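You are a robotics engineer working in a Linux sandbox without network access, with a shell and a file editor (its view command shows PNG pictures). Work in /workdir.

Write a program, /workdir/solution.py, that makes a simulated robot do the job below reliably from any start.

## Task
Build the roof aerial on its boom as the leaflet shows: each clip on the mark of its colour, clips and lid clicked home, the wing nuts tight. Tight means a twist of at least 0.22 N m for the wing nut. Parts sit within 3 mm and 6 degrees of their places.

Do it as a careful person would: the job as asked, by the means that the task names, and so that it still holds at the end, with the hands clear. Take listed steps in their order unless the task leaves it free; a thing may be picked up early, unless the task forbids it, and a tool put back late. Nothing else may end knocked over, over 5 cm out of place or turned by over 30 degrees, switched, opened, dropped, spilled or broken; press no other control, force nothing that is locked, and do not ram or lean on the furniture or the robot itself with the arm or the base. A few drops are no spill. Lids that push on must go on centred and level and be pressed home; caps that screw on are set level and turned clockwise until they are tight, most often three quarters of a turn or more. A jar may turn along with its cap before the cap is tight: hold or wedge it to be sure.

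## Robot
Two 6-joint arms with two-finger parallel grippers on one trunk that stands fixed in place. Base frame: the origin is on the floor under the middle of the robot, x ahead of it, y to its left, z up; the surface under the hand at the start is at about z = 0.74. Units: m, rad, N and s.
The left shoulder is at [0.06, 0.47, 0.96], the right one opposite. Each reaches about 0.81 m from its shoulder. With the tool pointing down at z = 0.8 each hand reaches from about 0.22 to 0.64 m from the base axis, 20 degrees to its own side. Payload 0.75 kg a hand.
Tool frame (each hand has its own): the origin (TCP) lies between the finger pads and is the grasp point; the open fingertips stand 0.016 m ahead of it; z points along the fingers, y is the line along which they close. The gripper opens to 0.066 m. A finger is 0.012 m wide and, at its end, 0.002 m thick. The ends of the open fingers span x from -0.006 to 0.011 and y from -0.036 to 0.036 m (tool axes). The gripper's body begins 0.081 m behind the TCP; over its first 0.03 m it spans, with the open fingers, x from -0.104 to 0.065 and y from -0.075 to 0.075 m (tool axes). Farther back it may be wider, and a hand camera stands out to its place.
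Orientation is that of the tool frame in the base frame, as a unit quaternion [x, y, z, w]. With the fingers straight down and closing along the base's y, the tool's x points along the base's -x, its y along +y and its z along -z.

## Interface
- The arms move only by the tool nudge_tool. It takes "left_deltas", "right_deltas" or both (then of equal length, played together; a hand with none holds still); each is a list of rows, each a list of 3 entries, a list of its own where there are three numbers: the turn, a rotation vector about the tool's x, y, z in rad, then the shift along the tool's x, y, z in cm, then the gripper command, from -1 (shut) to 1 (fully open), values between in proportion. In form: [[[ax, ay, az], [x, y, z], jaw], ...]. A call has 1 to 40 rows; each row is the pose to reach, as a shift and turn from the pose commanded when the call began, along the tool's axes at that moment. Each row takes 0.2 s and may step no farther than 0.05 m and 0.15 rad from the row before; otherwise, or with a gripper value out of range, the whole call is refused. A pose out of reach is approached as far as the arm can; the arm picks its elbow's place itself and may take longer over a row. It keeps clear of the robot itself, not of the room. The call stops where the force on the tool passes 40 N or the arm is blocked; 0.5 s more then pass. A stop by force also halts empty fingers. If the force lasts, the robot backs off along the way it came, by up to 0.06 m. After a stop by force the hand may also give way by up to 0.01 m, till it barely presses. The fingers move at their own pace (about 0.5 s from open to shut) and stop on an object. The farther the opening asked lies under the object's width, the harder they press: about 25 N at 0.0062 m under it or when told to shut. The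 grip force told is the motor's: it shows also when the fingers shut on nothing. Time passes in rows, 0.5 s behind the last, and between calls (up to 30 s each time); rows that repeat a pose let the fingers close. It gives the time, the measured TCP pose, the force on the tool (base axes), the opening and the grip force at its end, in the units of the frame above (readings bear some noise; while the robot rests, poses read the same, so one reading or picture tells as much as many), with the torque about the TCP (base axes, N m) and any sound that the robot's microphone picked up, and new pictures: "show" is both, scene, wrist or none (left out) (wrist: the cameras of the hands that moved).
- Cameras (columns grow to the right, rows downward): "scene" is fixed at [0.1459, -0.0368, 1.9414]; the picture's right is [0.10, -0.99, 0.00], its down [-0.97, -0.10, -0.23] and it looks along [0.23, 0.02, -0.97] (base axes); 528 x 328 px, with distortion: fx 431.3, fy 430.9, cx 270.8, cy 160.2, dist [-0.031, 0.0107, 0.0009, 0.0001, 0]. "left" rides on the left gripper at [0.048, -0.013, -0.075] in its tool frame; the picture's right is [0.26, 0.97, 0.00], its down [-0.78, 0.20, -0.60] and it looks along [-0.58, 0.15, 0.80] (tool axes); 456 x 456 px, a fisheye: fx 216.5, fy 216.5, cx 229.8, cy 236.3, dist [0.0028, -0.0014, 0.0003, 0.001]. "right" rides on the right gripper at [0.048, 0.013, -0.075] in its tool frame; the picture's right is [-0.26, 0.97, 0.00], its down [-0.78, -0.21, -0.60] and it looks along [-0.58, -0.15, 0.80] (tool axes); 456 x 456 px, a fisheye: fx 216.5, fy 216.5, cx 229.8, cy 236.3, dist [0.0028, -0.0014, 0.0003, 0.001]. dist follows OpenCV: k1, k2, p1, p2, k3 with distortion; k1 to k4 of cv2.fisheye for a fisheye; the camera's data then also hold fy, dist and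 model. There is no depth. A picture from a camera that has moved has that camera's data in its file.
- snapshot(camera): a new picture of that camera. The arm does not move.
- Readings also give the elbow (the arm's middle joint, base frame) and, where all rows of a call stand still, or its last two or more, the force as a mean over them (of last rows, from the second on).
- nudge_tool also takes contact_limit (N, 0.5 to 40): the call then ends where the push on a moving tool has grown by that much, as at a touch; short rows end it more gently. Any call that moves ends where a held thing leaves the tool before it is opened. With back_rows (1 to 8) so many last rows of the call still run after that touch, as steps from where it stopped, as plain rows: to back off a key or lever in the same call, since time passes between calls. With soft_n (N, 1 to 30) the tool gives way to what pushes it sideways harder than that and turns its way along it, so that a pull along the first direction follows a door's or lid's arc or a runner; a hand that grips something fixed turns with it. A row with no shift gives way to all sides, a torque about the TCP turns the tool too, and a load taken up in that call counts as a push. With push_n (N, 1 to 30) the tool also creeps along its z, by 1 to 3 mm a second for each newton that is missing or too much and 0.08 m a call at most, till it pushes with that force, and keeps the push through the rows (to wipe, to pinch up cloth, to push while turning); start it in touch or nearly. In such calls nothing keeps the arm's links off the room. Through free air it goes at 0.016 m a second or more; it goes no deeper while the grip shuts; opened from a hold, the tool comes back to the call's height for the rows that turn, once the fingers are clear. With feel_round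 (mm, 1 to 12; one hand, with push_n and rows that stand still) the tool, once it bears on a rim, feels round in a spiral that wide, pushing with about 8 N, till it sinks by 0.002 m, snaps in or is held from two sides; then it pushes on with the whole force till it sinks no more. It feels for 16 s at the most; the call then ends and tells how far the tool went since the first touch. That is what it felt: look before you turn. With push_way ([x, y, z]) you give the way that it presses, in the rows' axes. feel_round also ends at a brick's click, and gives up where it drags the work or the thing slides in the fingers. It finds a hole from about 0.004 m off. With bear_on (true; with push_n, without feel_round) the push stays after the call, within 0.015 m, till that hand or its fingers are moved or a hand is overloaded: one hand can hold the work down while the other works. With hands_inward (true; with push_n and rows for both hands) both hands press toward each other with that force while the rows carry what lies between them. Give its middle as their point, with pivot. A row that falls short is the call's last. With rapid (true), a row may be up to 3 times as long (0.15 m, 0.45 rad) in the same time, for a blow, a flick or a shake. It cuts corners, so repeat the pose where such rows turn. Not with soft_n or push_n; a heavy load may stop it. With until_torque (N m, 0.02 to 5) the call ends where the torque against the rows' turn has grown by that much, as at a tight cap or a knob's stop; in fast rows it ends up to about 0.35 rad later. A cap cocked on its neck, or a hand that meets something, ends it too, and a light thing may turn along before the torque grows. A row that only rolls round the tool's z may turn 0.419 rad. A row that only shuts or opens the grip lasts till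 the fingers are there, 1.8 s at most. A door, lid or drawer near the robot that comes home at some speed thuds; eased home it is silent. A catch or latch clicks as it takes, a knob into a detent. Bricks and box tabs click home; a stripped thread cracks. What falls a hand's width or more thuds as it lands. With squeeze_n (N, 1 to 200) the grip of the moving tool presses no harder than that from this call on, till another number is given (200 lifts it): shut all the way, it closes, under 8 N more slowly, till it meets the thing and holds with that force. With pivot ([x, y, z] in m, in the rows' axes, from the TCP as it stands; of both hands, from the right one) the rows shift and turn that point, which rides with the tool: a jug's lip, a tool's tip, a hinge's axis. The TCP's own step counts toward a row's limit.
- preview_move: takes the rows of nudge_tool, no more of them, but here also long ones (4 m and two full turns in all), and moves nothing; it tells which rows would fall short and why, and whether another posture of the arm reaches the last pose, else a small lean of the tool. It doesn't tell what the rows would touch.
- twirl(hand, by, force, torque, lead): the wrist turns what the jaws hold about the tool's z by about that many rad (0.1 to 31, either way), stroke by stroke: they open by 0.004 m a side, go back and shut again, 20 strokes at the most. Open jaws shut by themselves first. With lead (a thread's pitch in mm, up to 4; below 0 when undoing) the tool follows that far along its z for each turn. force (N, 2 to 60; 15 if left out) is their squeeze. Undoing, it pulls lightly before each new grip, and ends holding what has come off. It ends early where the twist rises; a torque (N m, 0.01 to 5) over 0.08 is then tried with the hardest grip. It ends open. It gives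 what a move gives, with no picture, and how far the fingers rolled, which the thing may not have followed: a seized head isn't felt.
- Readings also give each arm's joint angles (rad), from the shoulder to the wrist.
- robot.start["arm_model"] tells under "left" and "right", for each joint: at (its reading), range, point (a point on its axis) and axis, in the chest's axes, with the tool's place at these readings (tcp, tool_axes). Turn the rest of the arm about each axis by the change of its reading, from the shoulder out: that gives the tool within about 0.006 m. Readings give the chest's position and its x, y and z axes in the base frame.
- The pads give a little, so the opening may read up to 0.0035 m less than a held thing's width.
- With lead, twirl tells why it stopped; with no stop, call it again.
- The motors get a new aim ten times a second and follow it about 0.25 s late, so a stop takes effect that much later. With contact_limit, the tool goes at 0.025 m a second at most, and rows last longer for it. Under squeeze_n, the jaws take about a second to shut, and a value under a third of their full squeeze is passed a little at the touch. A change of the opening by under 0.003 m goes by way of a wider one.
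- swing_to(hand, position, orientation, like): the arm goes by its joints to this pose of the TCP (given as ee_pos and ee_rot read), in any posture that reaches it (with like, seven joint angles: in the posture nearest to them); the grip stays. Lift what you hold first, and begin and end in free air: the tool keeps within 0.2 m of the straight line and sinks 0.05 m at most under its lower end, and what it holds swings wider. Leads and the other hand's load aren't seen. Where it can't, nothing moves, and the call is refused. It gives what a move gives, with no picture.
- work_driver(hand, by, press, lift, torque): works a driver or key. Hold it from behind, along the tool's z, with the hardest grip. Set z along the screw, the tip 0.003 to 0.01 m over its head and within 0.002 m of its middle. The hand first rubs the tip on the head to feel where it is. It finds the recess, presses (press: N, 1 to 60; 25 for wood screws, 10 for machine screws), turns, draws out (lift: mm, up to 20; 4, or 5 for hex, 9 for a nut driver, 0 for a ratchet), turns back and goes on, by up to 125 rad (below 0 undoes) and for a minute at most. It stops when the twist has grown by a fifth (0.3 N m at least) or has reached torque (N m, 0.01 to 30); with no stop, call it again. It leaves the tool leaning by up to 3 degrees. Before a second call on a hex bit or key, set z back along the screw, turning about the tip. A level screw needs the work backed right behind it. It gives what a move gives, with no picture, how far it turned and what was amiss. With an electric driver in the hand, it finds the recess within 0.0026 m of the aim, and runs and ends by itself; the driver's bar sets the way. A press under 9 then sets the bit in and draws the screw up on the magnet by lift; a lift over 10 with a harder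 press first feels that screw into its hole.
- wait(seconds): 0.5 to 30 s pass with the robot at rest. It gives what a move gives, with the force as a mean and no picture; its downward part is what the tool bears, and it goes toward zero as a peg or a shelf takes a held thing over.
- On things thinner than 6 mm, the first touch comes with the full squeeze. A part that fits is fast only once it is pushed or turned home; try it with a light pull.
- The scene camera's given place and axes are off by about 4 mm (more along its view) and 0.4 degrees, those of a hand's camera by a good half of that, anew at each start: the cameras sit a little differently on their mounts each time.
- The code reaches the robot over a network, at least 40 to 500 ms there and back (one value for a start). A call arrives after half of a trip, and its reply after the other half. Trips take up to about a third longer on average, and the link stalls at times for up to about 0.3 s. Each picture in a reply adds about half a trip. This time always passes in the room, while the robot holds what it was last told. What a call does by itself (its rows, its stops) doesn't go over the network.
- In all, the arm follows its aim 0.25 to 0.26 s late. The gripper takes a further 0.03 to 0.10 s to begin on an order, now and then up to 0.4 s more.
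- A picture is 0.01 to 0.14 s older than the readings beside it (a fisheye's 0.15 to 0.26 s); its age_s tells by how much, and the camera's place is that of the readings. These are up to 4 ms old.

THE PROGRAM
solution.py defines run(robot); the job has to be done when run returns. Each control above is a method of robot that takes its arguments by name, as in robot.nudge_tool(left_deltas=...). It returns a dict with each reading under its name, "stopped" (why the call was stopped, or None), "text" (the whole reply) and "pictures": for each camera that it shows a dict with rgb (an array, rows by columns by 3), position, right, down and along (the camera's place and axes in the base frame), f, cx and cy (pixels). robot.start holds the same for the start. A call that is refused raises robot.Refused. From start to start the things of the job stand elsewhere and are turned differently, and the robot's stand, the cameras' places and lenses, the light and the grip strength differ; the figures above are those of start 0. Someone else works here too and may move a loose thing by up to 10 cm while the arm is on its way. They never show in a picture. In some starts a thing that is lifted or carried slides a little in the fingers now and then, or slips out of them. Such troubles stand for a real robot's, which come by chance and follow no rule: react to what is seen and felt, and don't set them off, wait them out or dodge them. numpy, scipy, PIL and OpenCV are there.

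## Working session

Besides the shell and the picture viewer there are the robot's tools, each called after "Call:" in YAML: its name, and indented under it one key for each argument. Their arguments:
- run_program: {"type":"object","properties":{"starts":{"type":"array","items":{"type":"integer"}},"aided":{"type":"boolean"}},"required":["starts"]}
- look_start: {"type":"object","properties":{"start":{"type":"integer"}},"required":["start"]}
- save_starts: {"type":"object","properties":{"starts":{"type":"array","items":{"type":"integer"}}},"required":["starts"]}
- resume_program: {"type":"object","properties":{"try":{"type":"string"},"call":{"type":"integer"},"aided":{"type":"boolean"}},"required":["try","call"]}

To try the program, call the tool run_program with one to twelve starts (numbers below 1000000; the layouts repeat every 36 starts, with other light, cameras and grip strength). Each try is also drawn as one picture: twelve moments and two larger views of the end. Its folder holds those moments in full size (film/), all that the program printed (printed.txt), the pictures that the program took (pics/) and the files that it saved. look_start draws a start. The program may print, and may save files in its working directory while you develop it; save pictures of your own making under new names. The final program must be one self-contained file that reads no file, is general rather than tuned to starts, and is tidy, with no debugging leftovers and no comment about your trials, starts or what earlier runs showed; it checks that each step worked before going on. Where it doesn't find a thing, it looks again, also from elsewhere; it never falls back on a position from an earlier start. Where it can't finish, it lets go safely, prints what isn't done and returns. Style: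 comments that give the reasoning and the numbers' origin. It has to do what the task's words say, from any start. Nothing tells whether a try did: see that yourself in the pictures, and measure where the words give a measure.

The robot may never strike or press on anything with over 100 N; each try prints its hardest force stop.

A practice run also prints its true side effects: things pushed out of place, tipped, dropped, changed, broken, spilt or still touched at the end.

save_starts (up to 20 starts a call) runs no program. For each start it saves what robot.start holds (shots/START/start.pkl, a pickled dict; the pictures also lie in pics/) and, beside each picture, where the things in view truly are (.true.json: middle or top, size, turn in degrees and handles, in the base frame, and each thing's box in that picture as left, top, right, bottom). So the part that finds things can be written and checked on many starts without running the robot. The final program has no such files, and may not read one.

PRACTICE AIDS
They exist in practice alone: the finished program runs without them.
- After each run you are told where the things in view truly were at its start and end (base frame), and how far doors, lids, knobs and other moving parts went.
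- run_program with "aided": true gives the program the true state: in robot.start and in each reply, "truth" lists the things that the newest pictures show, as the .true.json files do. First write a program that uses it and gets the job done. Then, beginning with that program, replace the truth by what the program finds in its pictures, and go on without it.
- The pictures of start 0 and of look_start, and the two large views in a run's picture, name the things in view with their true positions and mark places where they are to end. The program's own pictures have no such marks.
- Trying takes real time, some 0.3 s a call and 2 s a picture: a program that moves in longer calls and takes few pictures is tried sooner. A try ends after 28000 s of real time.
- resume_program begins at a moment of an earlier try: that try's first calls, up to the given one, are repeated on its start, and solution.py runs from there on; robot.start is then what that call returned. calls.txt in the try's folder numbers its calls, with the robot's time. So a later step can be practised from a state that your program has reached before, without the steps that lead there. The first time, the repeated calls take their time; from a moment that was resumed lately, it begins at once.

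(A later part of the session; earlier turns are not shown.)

View /workdir/tmp/m1.png

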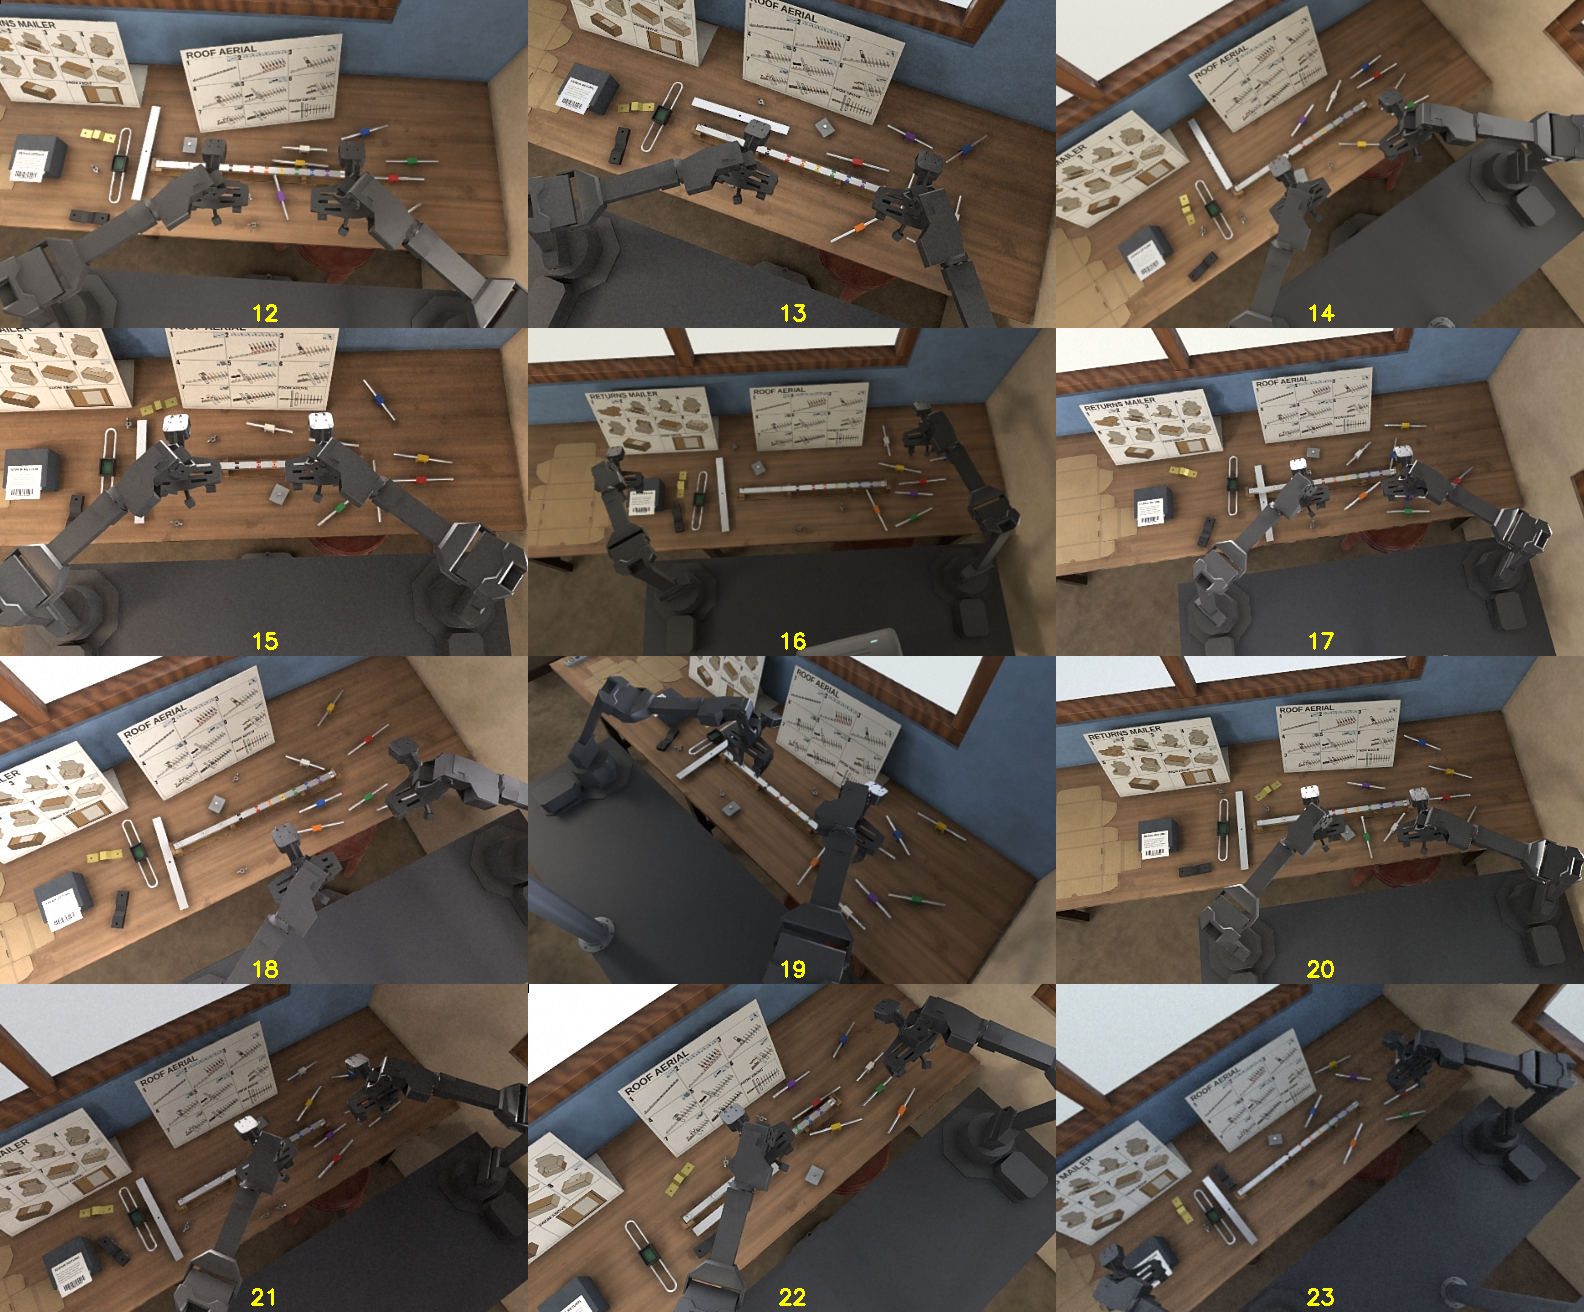

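```bash
cd /workdir && cat > dev/lib0.py <<'EOF'
import numpy as np, cv2, pickle, time
from scipy.spatial.transform import Rotation as Rot

DOWN = np.array([[-1., 0, 0], [0, 1, 0], [0, 0, -1]])
CAMPOS = {'left': np.array([0.048, -0.013, -0.075]), 'right': np.array([0.048, 0.013, -0.075])}

def rz(a): return Rot.from_rotvec([0, 0, a]).as_matrix()
def ry(a): return Rot.from_rotvec([0, a, 0]).as_matrix()
def rx(a): return Rot.from_rotvec([a, 0, 0]).as_matrix()

class Rig:
    def __init__(s, robot):
        s.r = robot; s.last = robot.start; s.jaw = {'left': 1., 'right': 1.}; s.log = []
        s.rec('start', robot.start)
    def rec(s, tag, o, kw=None):
        s.log.append((tag, kw, dict(o)))
        if 'left_ee_pos' in o: s.last = o
        return o
    def save(s):
        pickle.dump(s.log, open('log.pkl', 'wb'))
    def pose(s, h):
        return np.array(s.last[h + '_ee_pos']), Rot.from_quat(s.last[h + '_ee_rot']).as_matrix()
    def call(s, name, tag='', **kw):
        return s.rec(tag or name, getattr(s.r, name)(**kw), kw)
    def rows(s, h, p, R, jaw=None, step=0.04, astep=0.13, hold=0):
        p0, R0 = s.pose(h)
        if jaw is not None: s.jaw[h] = jaw
        d = R0.T @ (np.array(p) - p0); w = Rot.from_matrix(R0.T @ R).as_rotvec()
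        n = int(max(1, np.ceil(np.linalg.norm(d) / step), np.ceil(np.linalg.norm(w) / astep)))
        n = min(n, 40 - hold)
        rows = [[(w * i / n).tolist(), (d * 100 * i / n).tolist(), s.jaw[h]] for i in range(1, n + 1)]
        return rows + [rows[-1]] * hold
    def goto(s, h, p, R=None, jaw=None, step=0.04, astep=0.13, hold=0, tag='goto', **kw):
        if R is None: R = s.pose(h)[1]
        o = s.call('nudge_tool', tag, **{h + '_deltas': s.rows(h, p, R, jaw, step, astep, hold)}, **kw)
        p1, R1 = s.pose(h)
        print(tag, h, 't', o['clock'], 'err mm', np.round((p1 - p) * 1000, 1), 'deg', np.round(np.degrees(Rot.from_matrix(R1 @ R.T).as_rotvec()), 1), 'F', o[h + '_contact_force'], 'w', o[h + '_grip_width'], o['stopped'])
        return o
    def snap(s, cam, tag='snap'):
        return s.call('snapshot', tag, camera=cam)
EOF
cat > dev/cam.py <<'EOF'
import numpy as np, cv2, pickle, json, glob
from scipy.spatial.transform import Rotation as Rot
def camR(p): return np.array([p['right'],p['down'],p['along']]).T
def rays(p,uv):
    uv=np.asarray(uv,float).reshape(-1,2)
    K=np.array([[p['f'],0,p['cx']],[0,p['fy'],p['cy']],[0,0,1]])
    if p['model']=='fisheye':
        m=(uv-[p['cx'],p['cy']])/[p['f'],p['fy']]; r=np.linalg.norm(m,axis=1); t=r.copy(); k=p['dist']
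        for _ in range(6): t=r/(1+k[0]*t**2+k[1]*t**4+k[2]*t**6+k[3]*t**8)
        d=np.c_[m*(np.sin(t)/np.maximum(r,1e-9))[:,None],np.cos(t)]
    else:
        m=cv2.undistortPoints(uv[:,None],K,np.array(p['dist'],float))[:,0]; d=np.c_[m,np.ones(len(m))]
    return d
def onplane(p,uv,z):
    d=rays(p,uv)@camR(p).T; o=np.array(p['position'])
    return o+d*((z-o[2])/d[:,2])[:,None]
def projc(p,X):
    if p['model']=='fisheye':
        r=np.linalg.norm(X[:,:2],axis=1); t=np.arctan2(r,X[:,2]); k=p['dist']
        td=t*(1+k[0]*t**2+k[1]*t**4+k[2]*t**6+k[3]*t**8)
        return X[:,:2]*(td/np.maximum(r,1e-12))[:,None]*[p['f'],p['fy']]+[p['cx'],p['cy']]
    K=np.array([[p['f'],0,p['cx']],[0,p['fy'],p['cy']],[0,0,1]])
    return cv2.projectPoints(X[:,None].astype(float),np.zeros(3),np.zeros(3),K,np.array(p['dist'],float))[0][:,0]
def proj(p,X):
    return projc(p,(np.asarray(X,float).reshape(-1,3)-p['position'])@camR(p))
def things(s):
    names={}
    for c in ['scene','left','right']:
        for x in json.load(open(f'/workdir/shots/{s}/pics/000_{c}.true.json'))['things']:
            names[(x['name'],tuple(x['centre']))]=x
    return list(names.values())
EOF
cd dev && python3 -c "
from cam import *
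d=pickle.load(open('../shots/0/start.pkl','rb'))
p=d['pictures']['scene']
print(onplane(p,[(176,83),(320,92),(138,60),(0,175),(510,230),(515,48)],0.74))
for s in (16,23): print([x for x in things(s) if x['name'] in('leaflet','address label')])
for h in ('left','right'):
  for s in range(3):
    d=pickle.load(open(f'../shots/{s}/start.pkl','rb'))
    R=Rot.from_quat(d[h+'_ee_rot']).as_matrix(); p=d['pictures'][h]
    print(h,s,(R.T@(p['position']-d[h+'_ee_pos'])).round(4),(R.T@camR(p)).T.round(4).tolist(),p['f'],p['cx'],p['cy'],p['dist'])
"
```

```text
[[ 0.63234988  0.29800451  0.74      ]
 [ 0.64696545 -0.1328976   0.74      ]
 [ 0.69543876  0.42497732  0.74      ]
 [ 0.30304863  0.76009395  0.74      ]
 [ 0.29401895 -0.69013574  0.74      ]
 [ 0.85491147 -0.72100503  0.74      ]]
[{'name': 'address label', 'centre': [0.399, 0.645, 0.815], 'size': [0.092, 0.092, 0.0], 'yaw': -90.0, 'tilt': 0, 'foot_top_z': [0.814, 0.816]}]
[{'name': 'address label', 'centre': [0.449, 0.695, 0.815], 'size': [0.092, 0.092, 0.0], 'yaw': -90.0, 'tilt': 0, 'foot_top_z': [0.814, 0.816]}]
left 0 [ 0.0473 -0.0131 -0.075 ] [[0.2566, 0.9665, -0.0027], [-0.7762, 0.2044, -0.5964], [-0.5758, 0.1552, 0.8027]] 216.5 229.8 236.3 [ 0.0028 -0.0014  0.0003  0.001 ]
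left 1 [ 0.0474 -0.0127 -0.0749] [[0.2549, 0.967, -0.0002], [-0.7755, 0.2045, -0.5973], [-0.5775, 0.1525, 0.802]] 216.5 229.8 236.3 [ 0.0028 -0.0014  0.0003  0.001 ]
left 2 [ 0.048  -0.0126 -0.075 ] [[0.2567, 0.9665, -0.0006], [-0.777, 0.2059, -0.5948], [-0.5748, 0.1531, 0.8038]] 216.5 229.8 236.3 [ 0.0028 -0.0014  0.0003  0.001 ]
right 0 [ 0.0481  0.0132 -0.076 ] [[-0.2561, 0.9666, -0.0002], [-0.7767, -0.2059, -0.5953], [-0.5755, -0.1523, 0.8035]] 216.5 229.8 236.3 [ 0.0028 -0.0014  0.0003  0.001 ]
right 1 [ 0.0482  0.013  -0.0763] [[-0.2573, 0.9663, 0.0012], [-0.7752, -0.2056, -0.5972], [-0.5769, -0.1546, 0.802]] 216.5 229.8 236.3 [ 0.0028 -0.0014  0.0003  0.001 ]
right 2 [ 0.0469  0.0123 -0.0756] [[-0.2553, 0.9669, 0.0003], [-0.7776, -0.2051, -0.5943], [-0.5745, -0.1519, 0.8042]] 216.5 229.8 236.3 [ 0.0028 -0.0014  0.0003  0.001 ]
```

```bash
cd /workdir && cat > dev/e1.py <<'EOF'

def run(robot):
    import os
    print(os.getcwd())
    g = Rig(robot)
    print([m for m in dir(robot) if not m.startswith('_')])
    try:
        o = g.goto('right', [0.35, -0.35, 1.0], DOWN)
        print(o['text'])
        up = np.array([np.sin(.35), 0, np.cos(.35)]); n = np.array([-np.cos(.35), 0, np.sin(.35)])
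        R = ry(-0.65) @ DOWN
        for i, s in enumerate((0.22, 0.135, 0.06)):
            for y in ((0.22, 0.08, -0.06) if i != 1 else (-0.06, 0.08, 0.22)):
                c = np.array([0.64, y - 0.01, 0.74]) + up * (s + 0.02) + n * 0.145
                p = c - R @ CAMPOS['left']
                o = g.goto('left', p, R, hold=1, show='wrist')
        print(o['text'])
        g.goto('left', [0.4, 0.2, 0.95], DOWN)
        for y in (0.33, 0.25, 0.17, 0.09, 0.0, -0.08):
            g.goto('left', [0.485, y, 0.86], DOWN, hold=1, show='wrist')
        for y in (-0.08, 0.0, 0.09, 0.17, 0.25, 0.33):
            g.goto('left', [0.445, y, 0.82], ry(-0.6) @ DOWN, hold=1, show='wrist')
        g.goto('left', [0.35, 0.45, 0.95], DOWN, show='both')
    finally:
        g.save()
EOF
cat dev/lib0.py dev/e1.py > solution.py
```

```text
(no output)
```

Call:
run_program:
  starts: [0]
  aided: true

```text
start 0: the program ran to its end; ended at 36 s after 24 calls; force stops 0; side effects: none; picture: runs/004_start0/film.png
truly, at the start (base frame, m): flat reflector middle [0.34, 0.206, 0.75], turned -15.0 degrees; mast saddle middle [0.536, 0.501, 0.748], turned -5.0 degrees; mast strap middle [0.4, 0.517, 0.747], turned -169.0 degrees; red director middle [0.552, -0.362, 0.753], turned -3.0 degrees; orange director middle [0.327, -0.193, 0.753], turned -11.0 degrees; yellow director middle [0.658, -0.227, 0.753], turned 104.0 degrees; green director middle [0.557, -0.101, 0.753], turned -151.0 degrees; blue director middle [0.675, -0.367, 0.753], turned 54.0 degrees; purple director middle [0.397, -0.181, 0.753], turned 178.0 degrees; white director middle [0.452, -0.434, 0.753], turned 122.0 degrees; folded dipole middle [0.525, 0.422, 0.758], turned -84.0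 degrees; dipole lid middle [0.568, 0.16, 0.752], turned -131.0 degrees; wing nut middle [0.425, 0.25, 0.751], turned 122.0 degrees; wing nut middle [0.709, 0.36, 0.751], turned -36.0 degrees; wing nut middle [0.607, 0.555, 0.751], turned 47.0 degrees; aerial boom middle [0.485, 0.06, 0.792], turned -90.0 degrees
truly, at the end (base frame, m): flat reflector middle [0.34, 0.206, 0.75], turned -15.0 degrees; mast saddle middle [0.536, 0.501, 0.748], turned -5.0 degrees; mast strap middle [0.4, 0.517, 0.747], turned -169.0 degrees; red director middle [0.552, -0.362, 0.753], turned -3.0 degrees; orange director middle [0.327, -0.193, 0.753], turned -11.0 degrees; yellow director middle [0.658, -0.227, 0.753], turned 104.0 degrees; green director middle [0.557, -0.101, 0.753], turned -151.0 degrees; blue director middle [0.675, -0.367, 0.753], turned 54.0 degrees; purple director middle [0.397, -0.181, 0.753], turned 178.0 degrees; white director middle [0.452, -0.434, 0.753], turned 122.0 degrees; folded dipole middle [0.525, 0.422, 0.758], turned -84.0 degrees; dipole lid middle [0.568, 0.16, 0.752], turned -131.0 degrees; wing nut middle [0.425, 0.25, 0.751], turned 122.0 degrees; wing nut middle [0.709, 0.36, 0.751], turned -36.0 degrees; wing nut middle [0.607, 0.555, 0.751], turned 47.0 degrees; address label middle [0.449, 0.695, 0.815], turned -90.0 degrees
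  0.   0.1] F [5.5, -3.4, -2.3] w 0.066 None
goto left t 13.1 err mm [ 0.2 -0.6 23.6] deg [-1.1 -1.9 -0. ] F [-5.1, 6.1, 0.8] w 0.066 None
goto left t 14.2 err mm [ -0.4 103.2  17.2] deg [-0.6 -1.4 -0.1] F [-4.6, 4.8, 0.6] w 0.066 None
clock: 14.2
left_ee_pos: [0.6144, 0.0462, 0.8514]
left_ee_rot: [-0.001, 0.944, -0.005, 0.331]
left_contact_force: [-4.6, 4.8, 0.6]
left_torque: [-0.05, -0.09, -0.04]
left_grip_width: 0.066
left_finger_force: 0.1
left_joint angles: [0.777, 1.22, 0.0, 0.349, -0.501, 1.103, 0.899]
left_elbow: [0.2761, 0.258, 1.0071]
left hand out of reach, approached as far as the arm can: row 2 (row 2: joint 2 at its end (1 is at the shoulder); short by 0.035 m and 0.017 rad)
right_ee_pos: [0.3498, -0.3507, 0.9963]
right_ee_rot: [0.0, 1.0, 0.0, -0.006]
right_contact_force: [2.0, 1.2, -0.1]
right_torque: [-0.03, 0.07, 0.03]
right_grip_width: 0.066
right_finger_force: 0.0
right_joint angles: [0.387, -0.119, 0.0, 1.922, 0.005, 1.349, 0.386]
right_elbow: [0.0821, -0.4611, 1.2651]
left joints allow a turn about the tool's z of: [3.84, -2.094]
chest position: [-0.0001, -0.0001, 0.9601]
chest axes: [[1.0, 0.0, 0.0], [0.0, 1.0, 0.0], [0.0, 0.0, 1.0]]
goto left t 16.6 err mm [  2.6  -1.7 -12.1] deg [ 0.9  0.5 -0.2] F [4.3, -3.2, -0.8] w 0.066 None
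goto left t 18.4 err mm [-2.4 -1.4 16. ] deg [-1.3 -1.  -0.2] F [0.1, -0.5, 1.3] w 0.066 None
goto left t 20.0 err mm [-0.3  3.1 -2.7] deg [0.2 0.2 0.3] F [-4.8, 2.2, -0.4] w 0.066 None
goto left t 21.5 err mm [ 0.4  0.8 -1.1] deg [ 0.3  0.3 -0.2] F [-4.7, 3.8, 0.2] w 0.066 None
goto left t 22.9 err mm [ 1.   0.  -0.7] deg [ 0.  -0.1 -0.2] F [-6.6, 5.2, -0.4] w 0.066 None
goto left t 24.1 err mm [ 0.2 49.7 -0.1] deg [-0.2 -0.2  0. ] F [-3.6, 3.3, 1.1] w 0.066 None
goto left t 25.0 err mm [ -0.2 129.3  -1. ] deg [-0.1 -0.1  0.1] F [-2.1, 2.1, 0.9] w 0.066 None
goto left t 26.7 err mm [ 7.8 25.7 13.9] deg [-0.4  6.5 -0.2] F [-1.6, 3.4, 2.1] w 0.066 None
goto left t 28.1 err mm [ -4.    5.6 -29.8] deg [2.1 1.4 0.3] F [3.4, -6.8, -2.2] w 0.066 None
goto left t 29.6 err mm [-0.4 -3.1  3. ] deg [-0.3 -0.1 -0.2] F [3.3, -4.3, -2.8] w 0.066 None
goto left t 31.1 err mm [1.  1.2 1.6] deg [-0.5 -0.2 -0. ] F [3.0, -4.4, -2.4] w 0.066 None
goto left t 32.4 err mm [-1.5 -2.1  1. ] deg [-0.4 -0.1  0.4] F [2.5, -3.3, -2.9] w 0.066 None
goto left t 33.8 err mm [ 1.6 -0.2  0.7] deg [-0.7 -0.1 -0.2] F [3.1, -2.0, -0.7] w 0.066 None
goto left t 35.9 err mm [-3.  -0.4 -2.7] deg [-0.5  0.3 -0.1] F [-0.3, -0.8, -3.9] w 0.066 None
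```

```bash
cd /workdir; ls runs/004_start0 runs/004_start0/*/ ; cat runs/004_start0/printed.txt | head -60; cat runs/004_start0/calls.txt | cut -c1-200 | head
```

```text
runs/004_start0:
calls.txt
film
film.png
log.pkl
pics
printed.txt
solution.py

runs/004_start0/film/:
00_0s.png
01_5s.png
02_5s.png
03_11s.png
04_17s.png
05_23s.png
06_23s.png
07_28s.png
08_34s.png
09_36s.png
10_36s.png
11_36s.png

runs/004_start0/pics/:
000_left.json
000_left.png
000_right.json
000_right.png
000_scene.json
000_scene.png
002_left.json
002_left.png
003_left.json
003_left.png
005_left.json
005_left.png
006_left.json
006_left.png
007_left.json
007_left.png
008_left.json
008_left.png
009_left.json
009_left.png
011_left.json
011_left.png
012_left.json
012_left.png
015_left.json
015_left.png
016_left.json
016_left.png
017_left.json
017_left.png
018_left.json
018_left.png
020_left.json
020_left.png
021_left.json
021_left.png
022_left.json
022_left.png
023_left.json
023_left.png
025_left.json
025_left.png
026_left.json
026_left.png
027_left.json
027_left.png
028_left.json
028_left.png
030_left.json
030_left.png
030_scene.json
030_scene.png
/workdir/runs/004_start0
['Refused', 'start']
goto right t 1.6 err mm [ 0.7  1.7 -3.4] deg [-0.3  0.8  0.2] F [4.6, 1.4, 0.8] w 0.066 None
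clock: 1.6
left_ee_pos: [0.3447, 0.08, 1.0105]
left_ee_rot: [0.0, 1.0, 0.007, -0.005]
left_contact_force: [-1.5, 2.5, -2.7]
left_torque: [-0.06, -0.08, -0.01]
left_grip_width: 0.066
left_finger_force: 0.1
left_joint angles: [0.941, 0.461, 0.0, 1.084, 0.0, 1.616, 0.939]
left_elbow: [0.17, 0.3189, 1.2019]
right_ee_pos: [0.3507, -0.3483, 0.9966]
right_ee_rot: [-0.002, 1.0, -0.003, -0.007]
right_contact_force: [4.6, 1.4, 0.8]
right_torque: [-0.07, 0.09, -0.04]
right_grip_width: 0.066
right_finger_force: 0.1
right_joint angles: [0.394, -0.11, 0.0, 1.911, 0.002, 1.356, 0.391]
right_elbow: [0.0841, -0.46, 1.265]
right joints allow a turn about the tool's z of: [2.618, -3.316]
chest position: [-0.0001, -0.0001, 0.9601]
chest axes: [[1.0, 0.0, 0.0], [0.0, 1.0, 0.0], [0.0, 0.0, 1.0]]
goto left t 4.2 err mm [-2.4 -0.9  1.8] deg [-0.8  0.5  0.1] F [-6.6, 3.3, -0.2] w 0.066 None
goto left t 5.3 err mm [ 0.3 79.9  1.3] deg [-0.8  0.   0.1] F [-2.5, 2.0, -0.1] w 0.066 None
goto left t 6.2 err mm [  0.3 219.3   1.9] deg [-0.9  0.   0.1] F [-2.5, 1.3, 0.7] w 0.066 None
goto left t 7.1 err mm [ 26.3 211.4  77. ] deg [-0.6  0.  -0.1] F [-1.3, 0.7, 0.6] w 0.066 None
goto left t 8.4 err mm [ 5.6 17.  19.9] deg [-0.1 -0.5 -0.1] F [0.0, 0.2, 1.7] w 0.066 None
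goto left t 10.2 err mm [ -3.3  -1.  -26.4] deg [1.1 1.9 0.1] F [5.2, -4.2, -1.5] w 0.066 None
goto left t 11.4 err mm [2.5 2.2 0.4] deg [-0.3  0.   0.1] F [5.5, -3.4, -2.3] w 0.066 None
goto left t 13.1 err mm [ 0.2 -0.6 23.6] deg [-1.1 -1.9 -0. ] F [-5.1, 6.1, 0.8] w 0.066 None
goto left t 14.2 err mm [ -0.4 103.2  17.2] deg [-0.6 -1.4 -0.1] F [-4.6, 4.8, 0.6] w 0.066 None
clock: 14.2
left_ee_pos: [0.6144, 0.0462, 0.8514]
left_ee_rot: [-0.001, 0.944, -0.005, 0.331]
left_contact_force: [-4.6, 4.8, 0.6]
left_torque: [-0.05, -0.09, -0.04]
left_grip_width: 0.066
left_finger_force: 0.1
left_joint angles: [0.777, 1.22, 0.0, 0.349, -0.501, 1.103, 0.899]
left_elbow: [0.2761, 0.258, 1.0071]
left hand out of reach, approached as far as the arm can: row 2 (row 2: joint 2 at its end (1 is at the shoulder); short by 0.035 m and 0.017 rad)
right_ee_pos: [0.3498, -0.3507, 0.9963]
right_ee_rot: [0.0, 1.0, 0.0, -0.006]
right_contact_force: [2.0, 1.2, -0.1]
right_torque: [-0.03, 0.07, 0.03]
right_grip_width: 0.066
right_finger_force: 0.0
right_joint angles: [0.387, -0.119, 0.0, 1.922, 0.005, 1.349, 0.386]
right_elbow: [0.0821, -0.4611, 1.2651]
left joints allow a turn about the tool's z of: [3.84, -2.094]
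chest position: [-0.0001, -0.0001, 0.9601]
chest axes: [[1.0, 0.0, 0.0], [0.0, 1.0, 0.0], [0.0, 0.0, 1.0]]
goto left t 16.6 err mm [  2.6  -1.7 -12.1] deg [ 0.9  0.5 -0.2] F [4.3, -3.2, -0.8] w 0.066 None
goto left t 18.4 err mm [-2.4 -1.4 16. ] deg [-1.3 -1.  -0.2] F [0.1, -0.5, 1.3] w 0.066 None
goto left t 20.0 err mm [-0.3  3.1 -2.7] deg [0.2 0.2 0.3] F [-4.8, 2.2, -0.4] w 0.066 None
goto left t 21.5 err mm [ 0.4  0.8 -1.1] deg [ 0.3  0.3 -0.2] F [-4.7, 3.8, 0.2] w 0.066 None
goto left t 22.9 err mm [ 1.   0.  -0.7] deg [ 0.  -0.1 -0.2] F [-6.6, 5.2, -0.4] w 0.066 None
goto left t 24.1 err mm [ 0.2 49.7 -0.1] deg [-0.2 -0.2  0. ] F [-3.6, 3.3, 1.1] w 0.066 None
goto left t 25.0 err mm [ -0.2 129.3  -1. ] deg [-0.1 -0.1  0.1] F [-2.1, 2.1, 0.9] w 0.066 None
1 1.6 s nudge_tool
2 4.2 s nudge_tool
3 5.3 s nudge_tool
4 6.2 s nudge_tool
5 7.1 s nudge_tool
6 8.4 s nudge_tool
7 10.2 s nudge_tool
8 11.4 s nudge_tool
9 13.1 s nudge_tool
10 14.2 s nudge_tool
```

View /workdir/runs/004_start0/film.png

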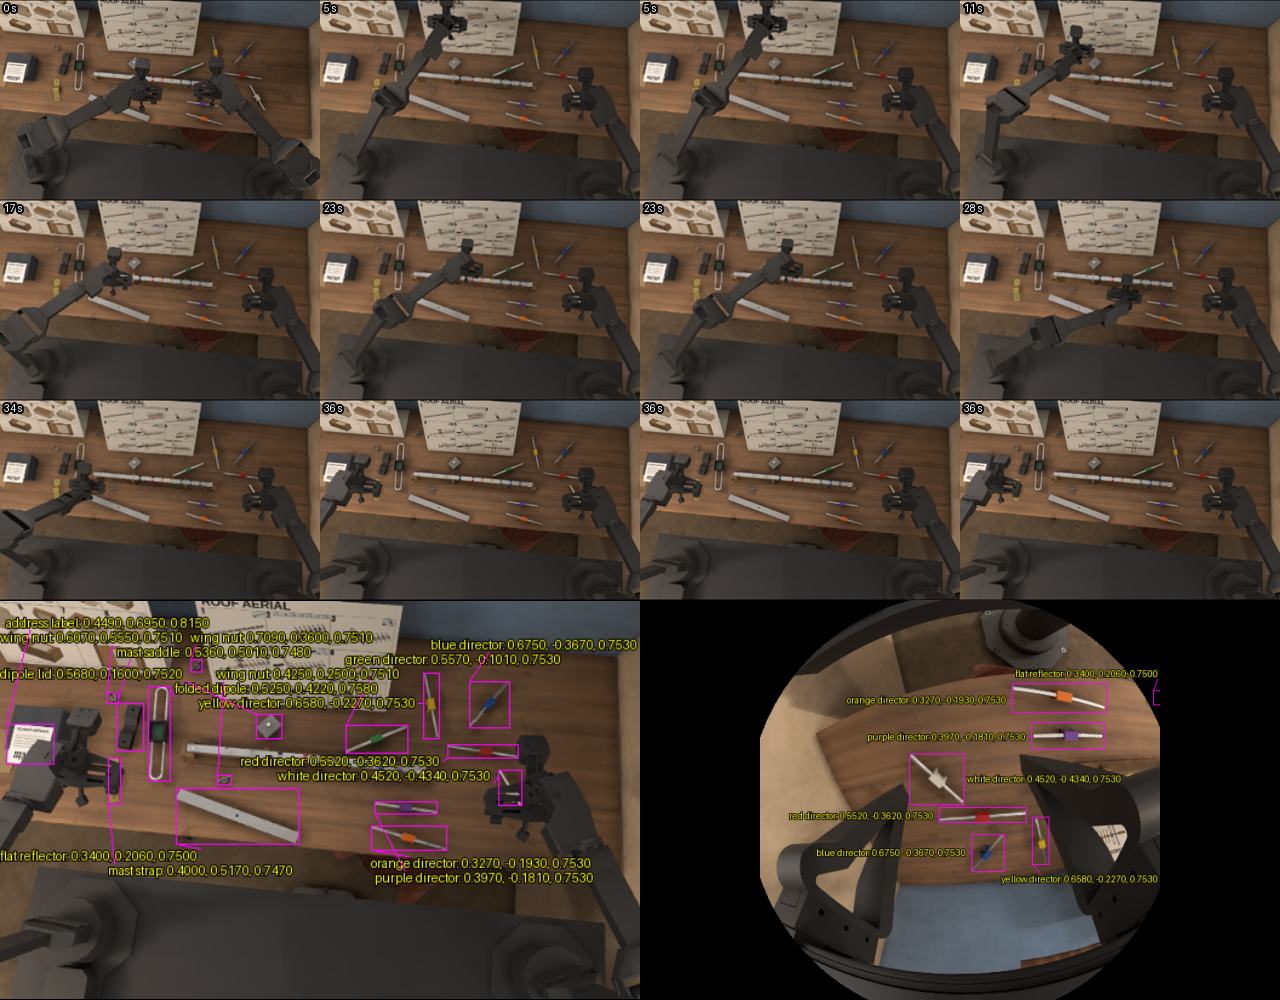

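```bash
cd /workdir && python3 -c "
import cv2,numpy as np
d='runs/004_start0/pics/'
for n,ids in enumerate([('002','003'),('008','009'),('011','012')]):
    ims=[cv2.resize(cv2.imread(d+i+'_left.png')[::-1,::-1],None,fx=2,fy=2,interpolation=cv2.INTER_CUBIC) for i in ids]
    cv2.imwrite(f'tmp/l{n}.png',np.hstack(ims))
"
```

```text
(no output)
```

View /workdir/tmp/l0.png

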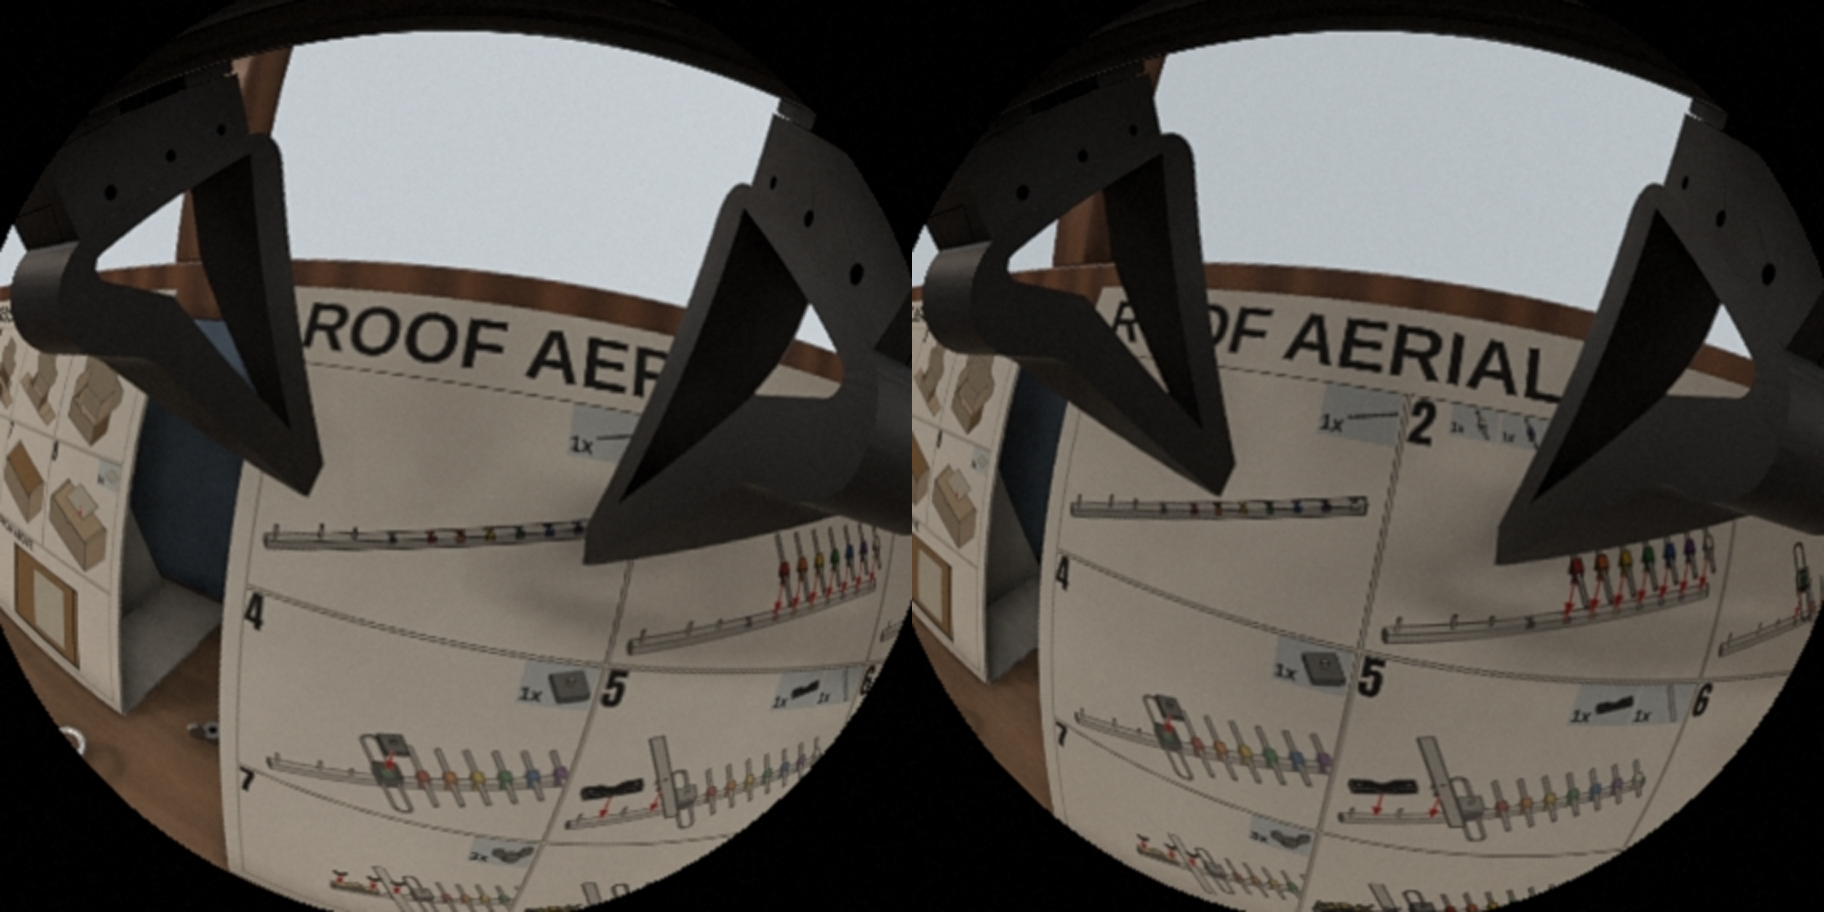

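View /workdir/tmp/l1.png

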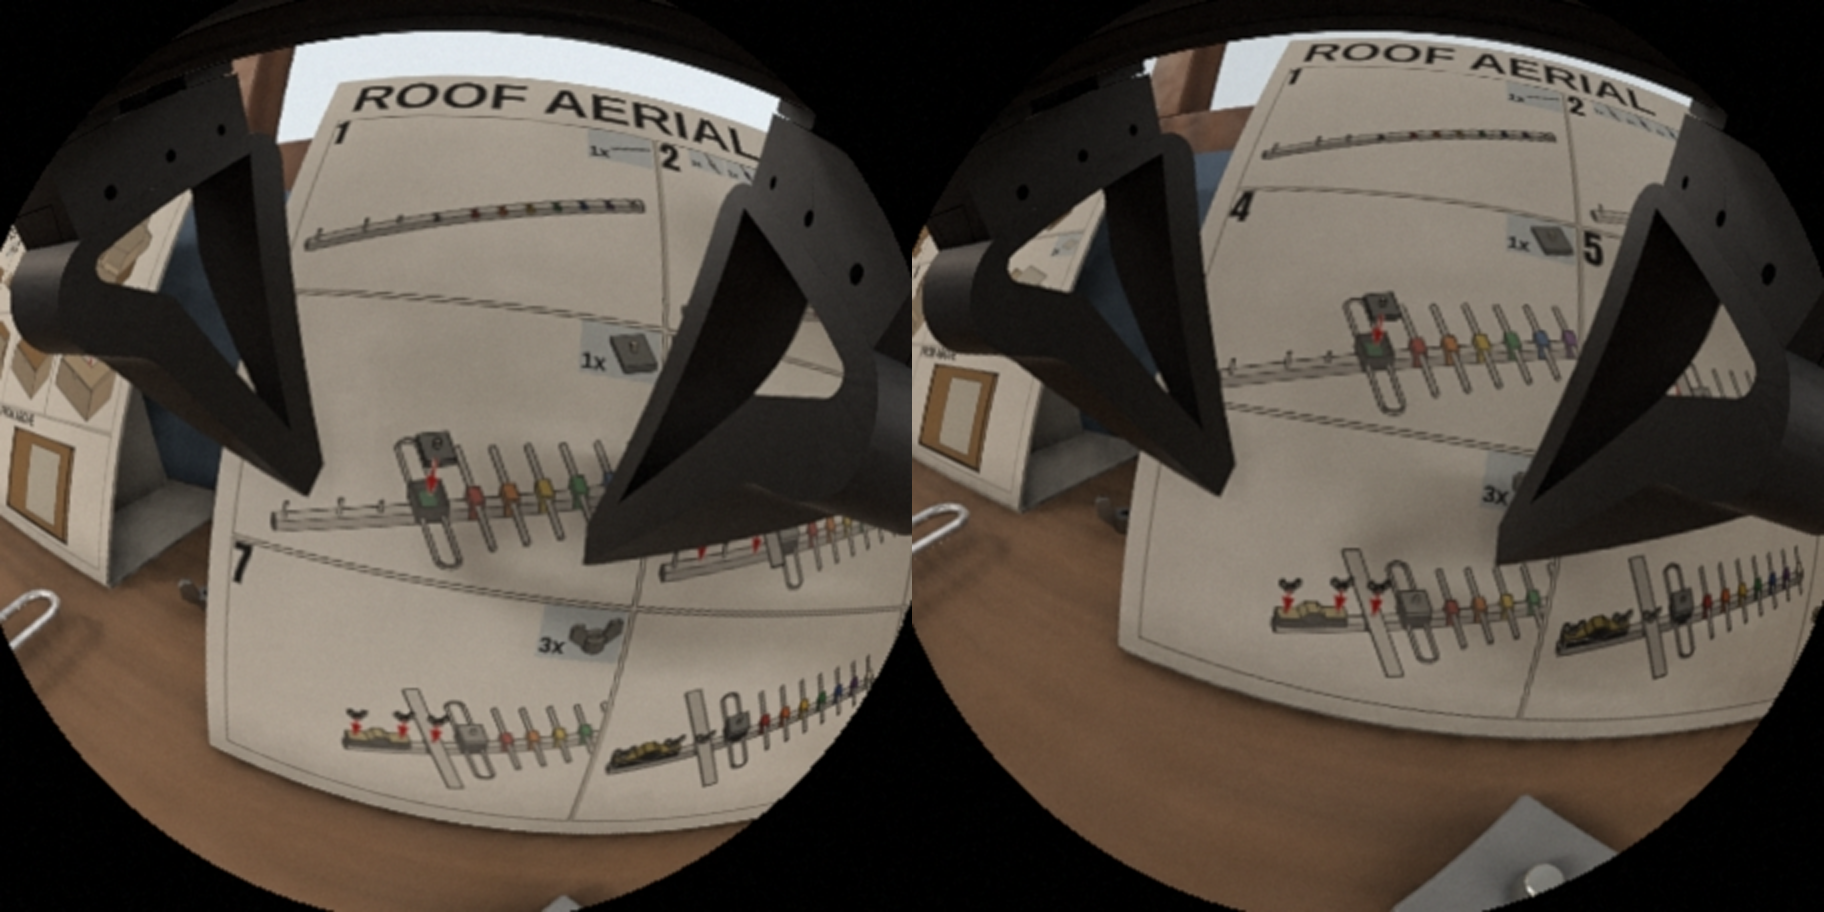

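View /workdir/tmp/l2.png

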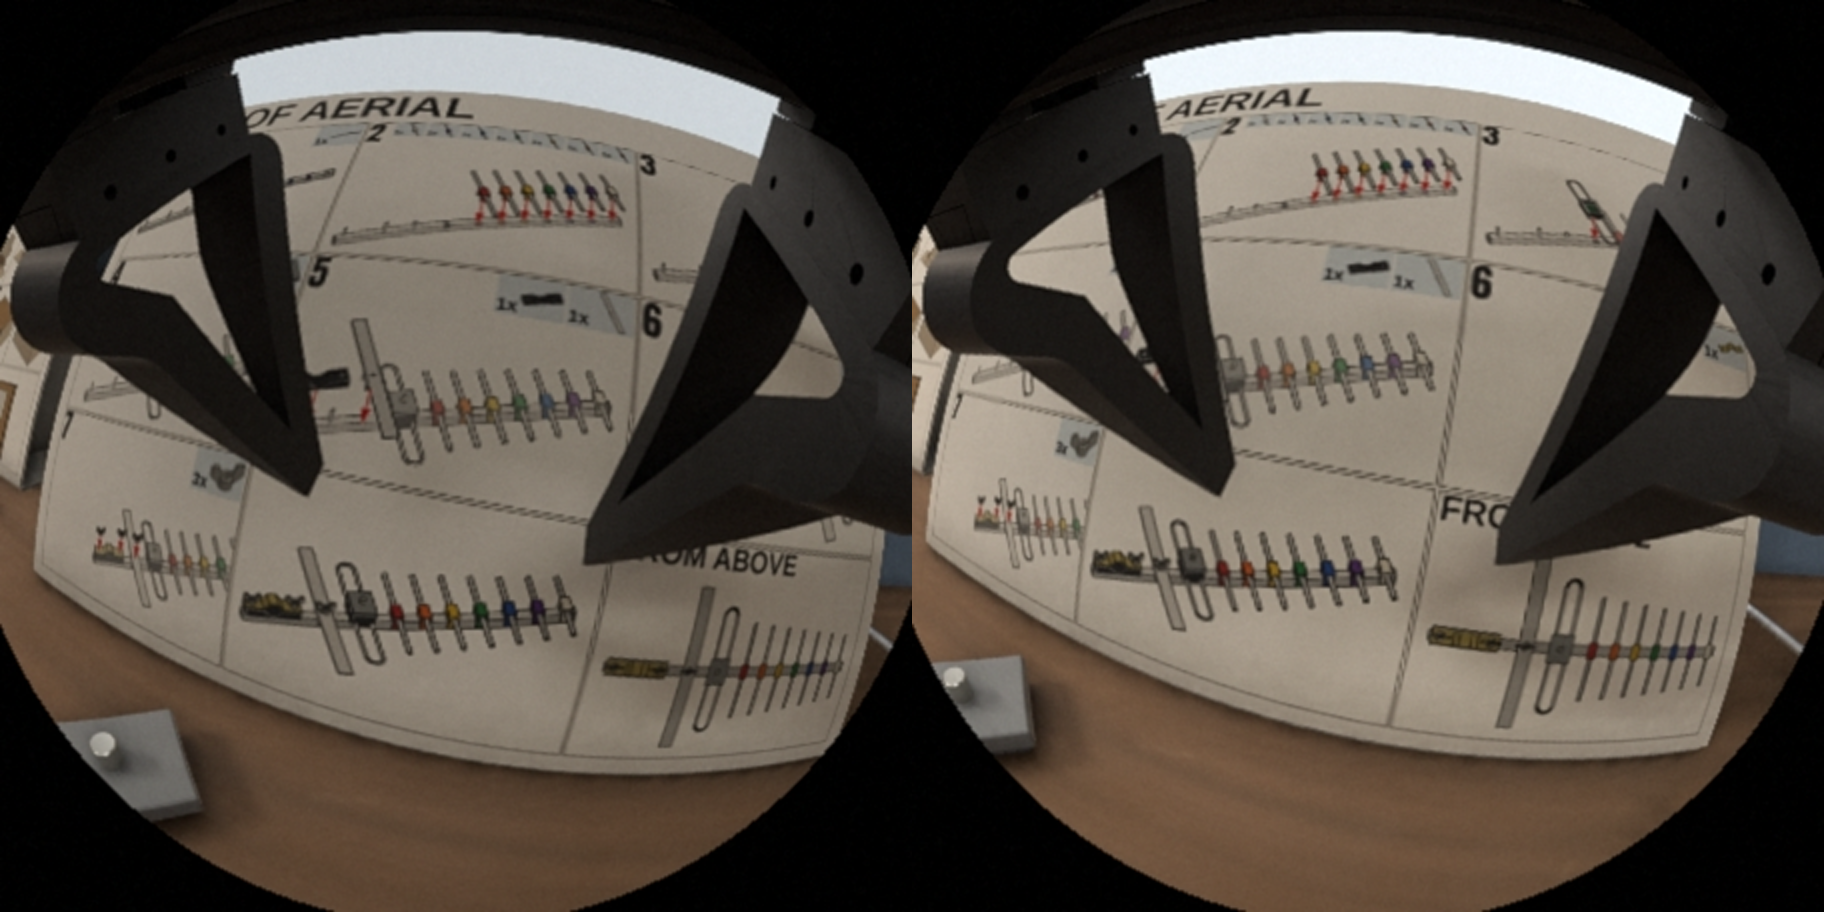

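```bash
cd /workdir && python3 -c "
import cv2,numpy as np
d='runs/004_start0/pics/'
for n,ids in enumerate([('015','018'),('023','027')]):
    ims=[cv2.resize(cv2.imread(d+i+'_left.png')[::-1,::-1],None,fx=2,fy=2,interpolation=cv2.INTER_CUBIC) for i in ids]
    cv2.imwrite(f'tmp/l{n}.png',np.hstack(ims))
"
```

```text
(no output)
```

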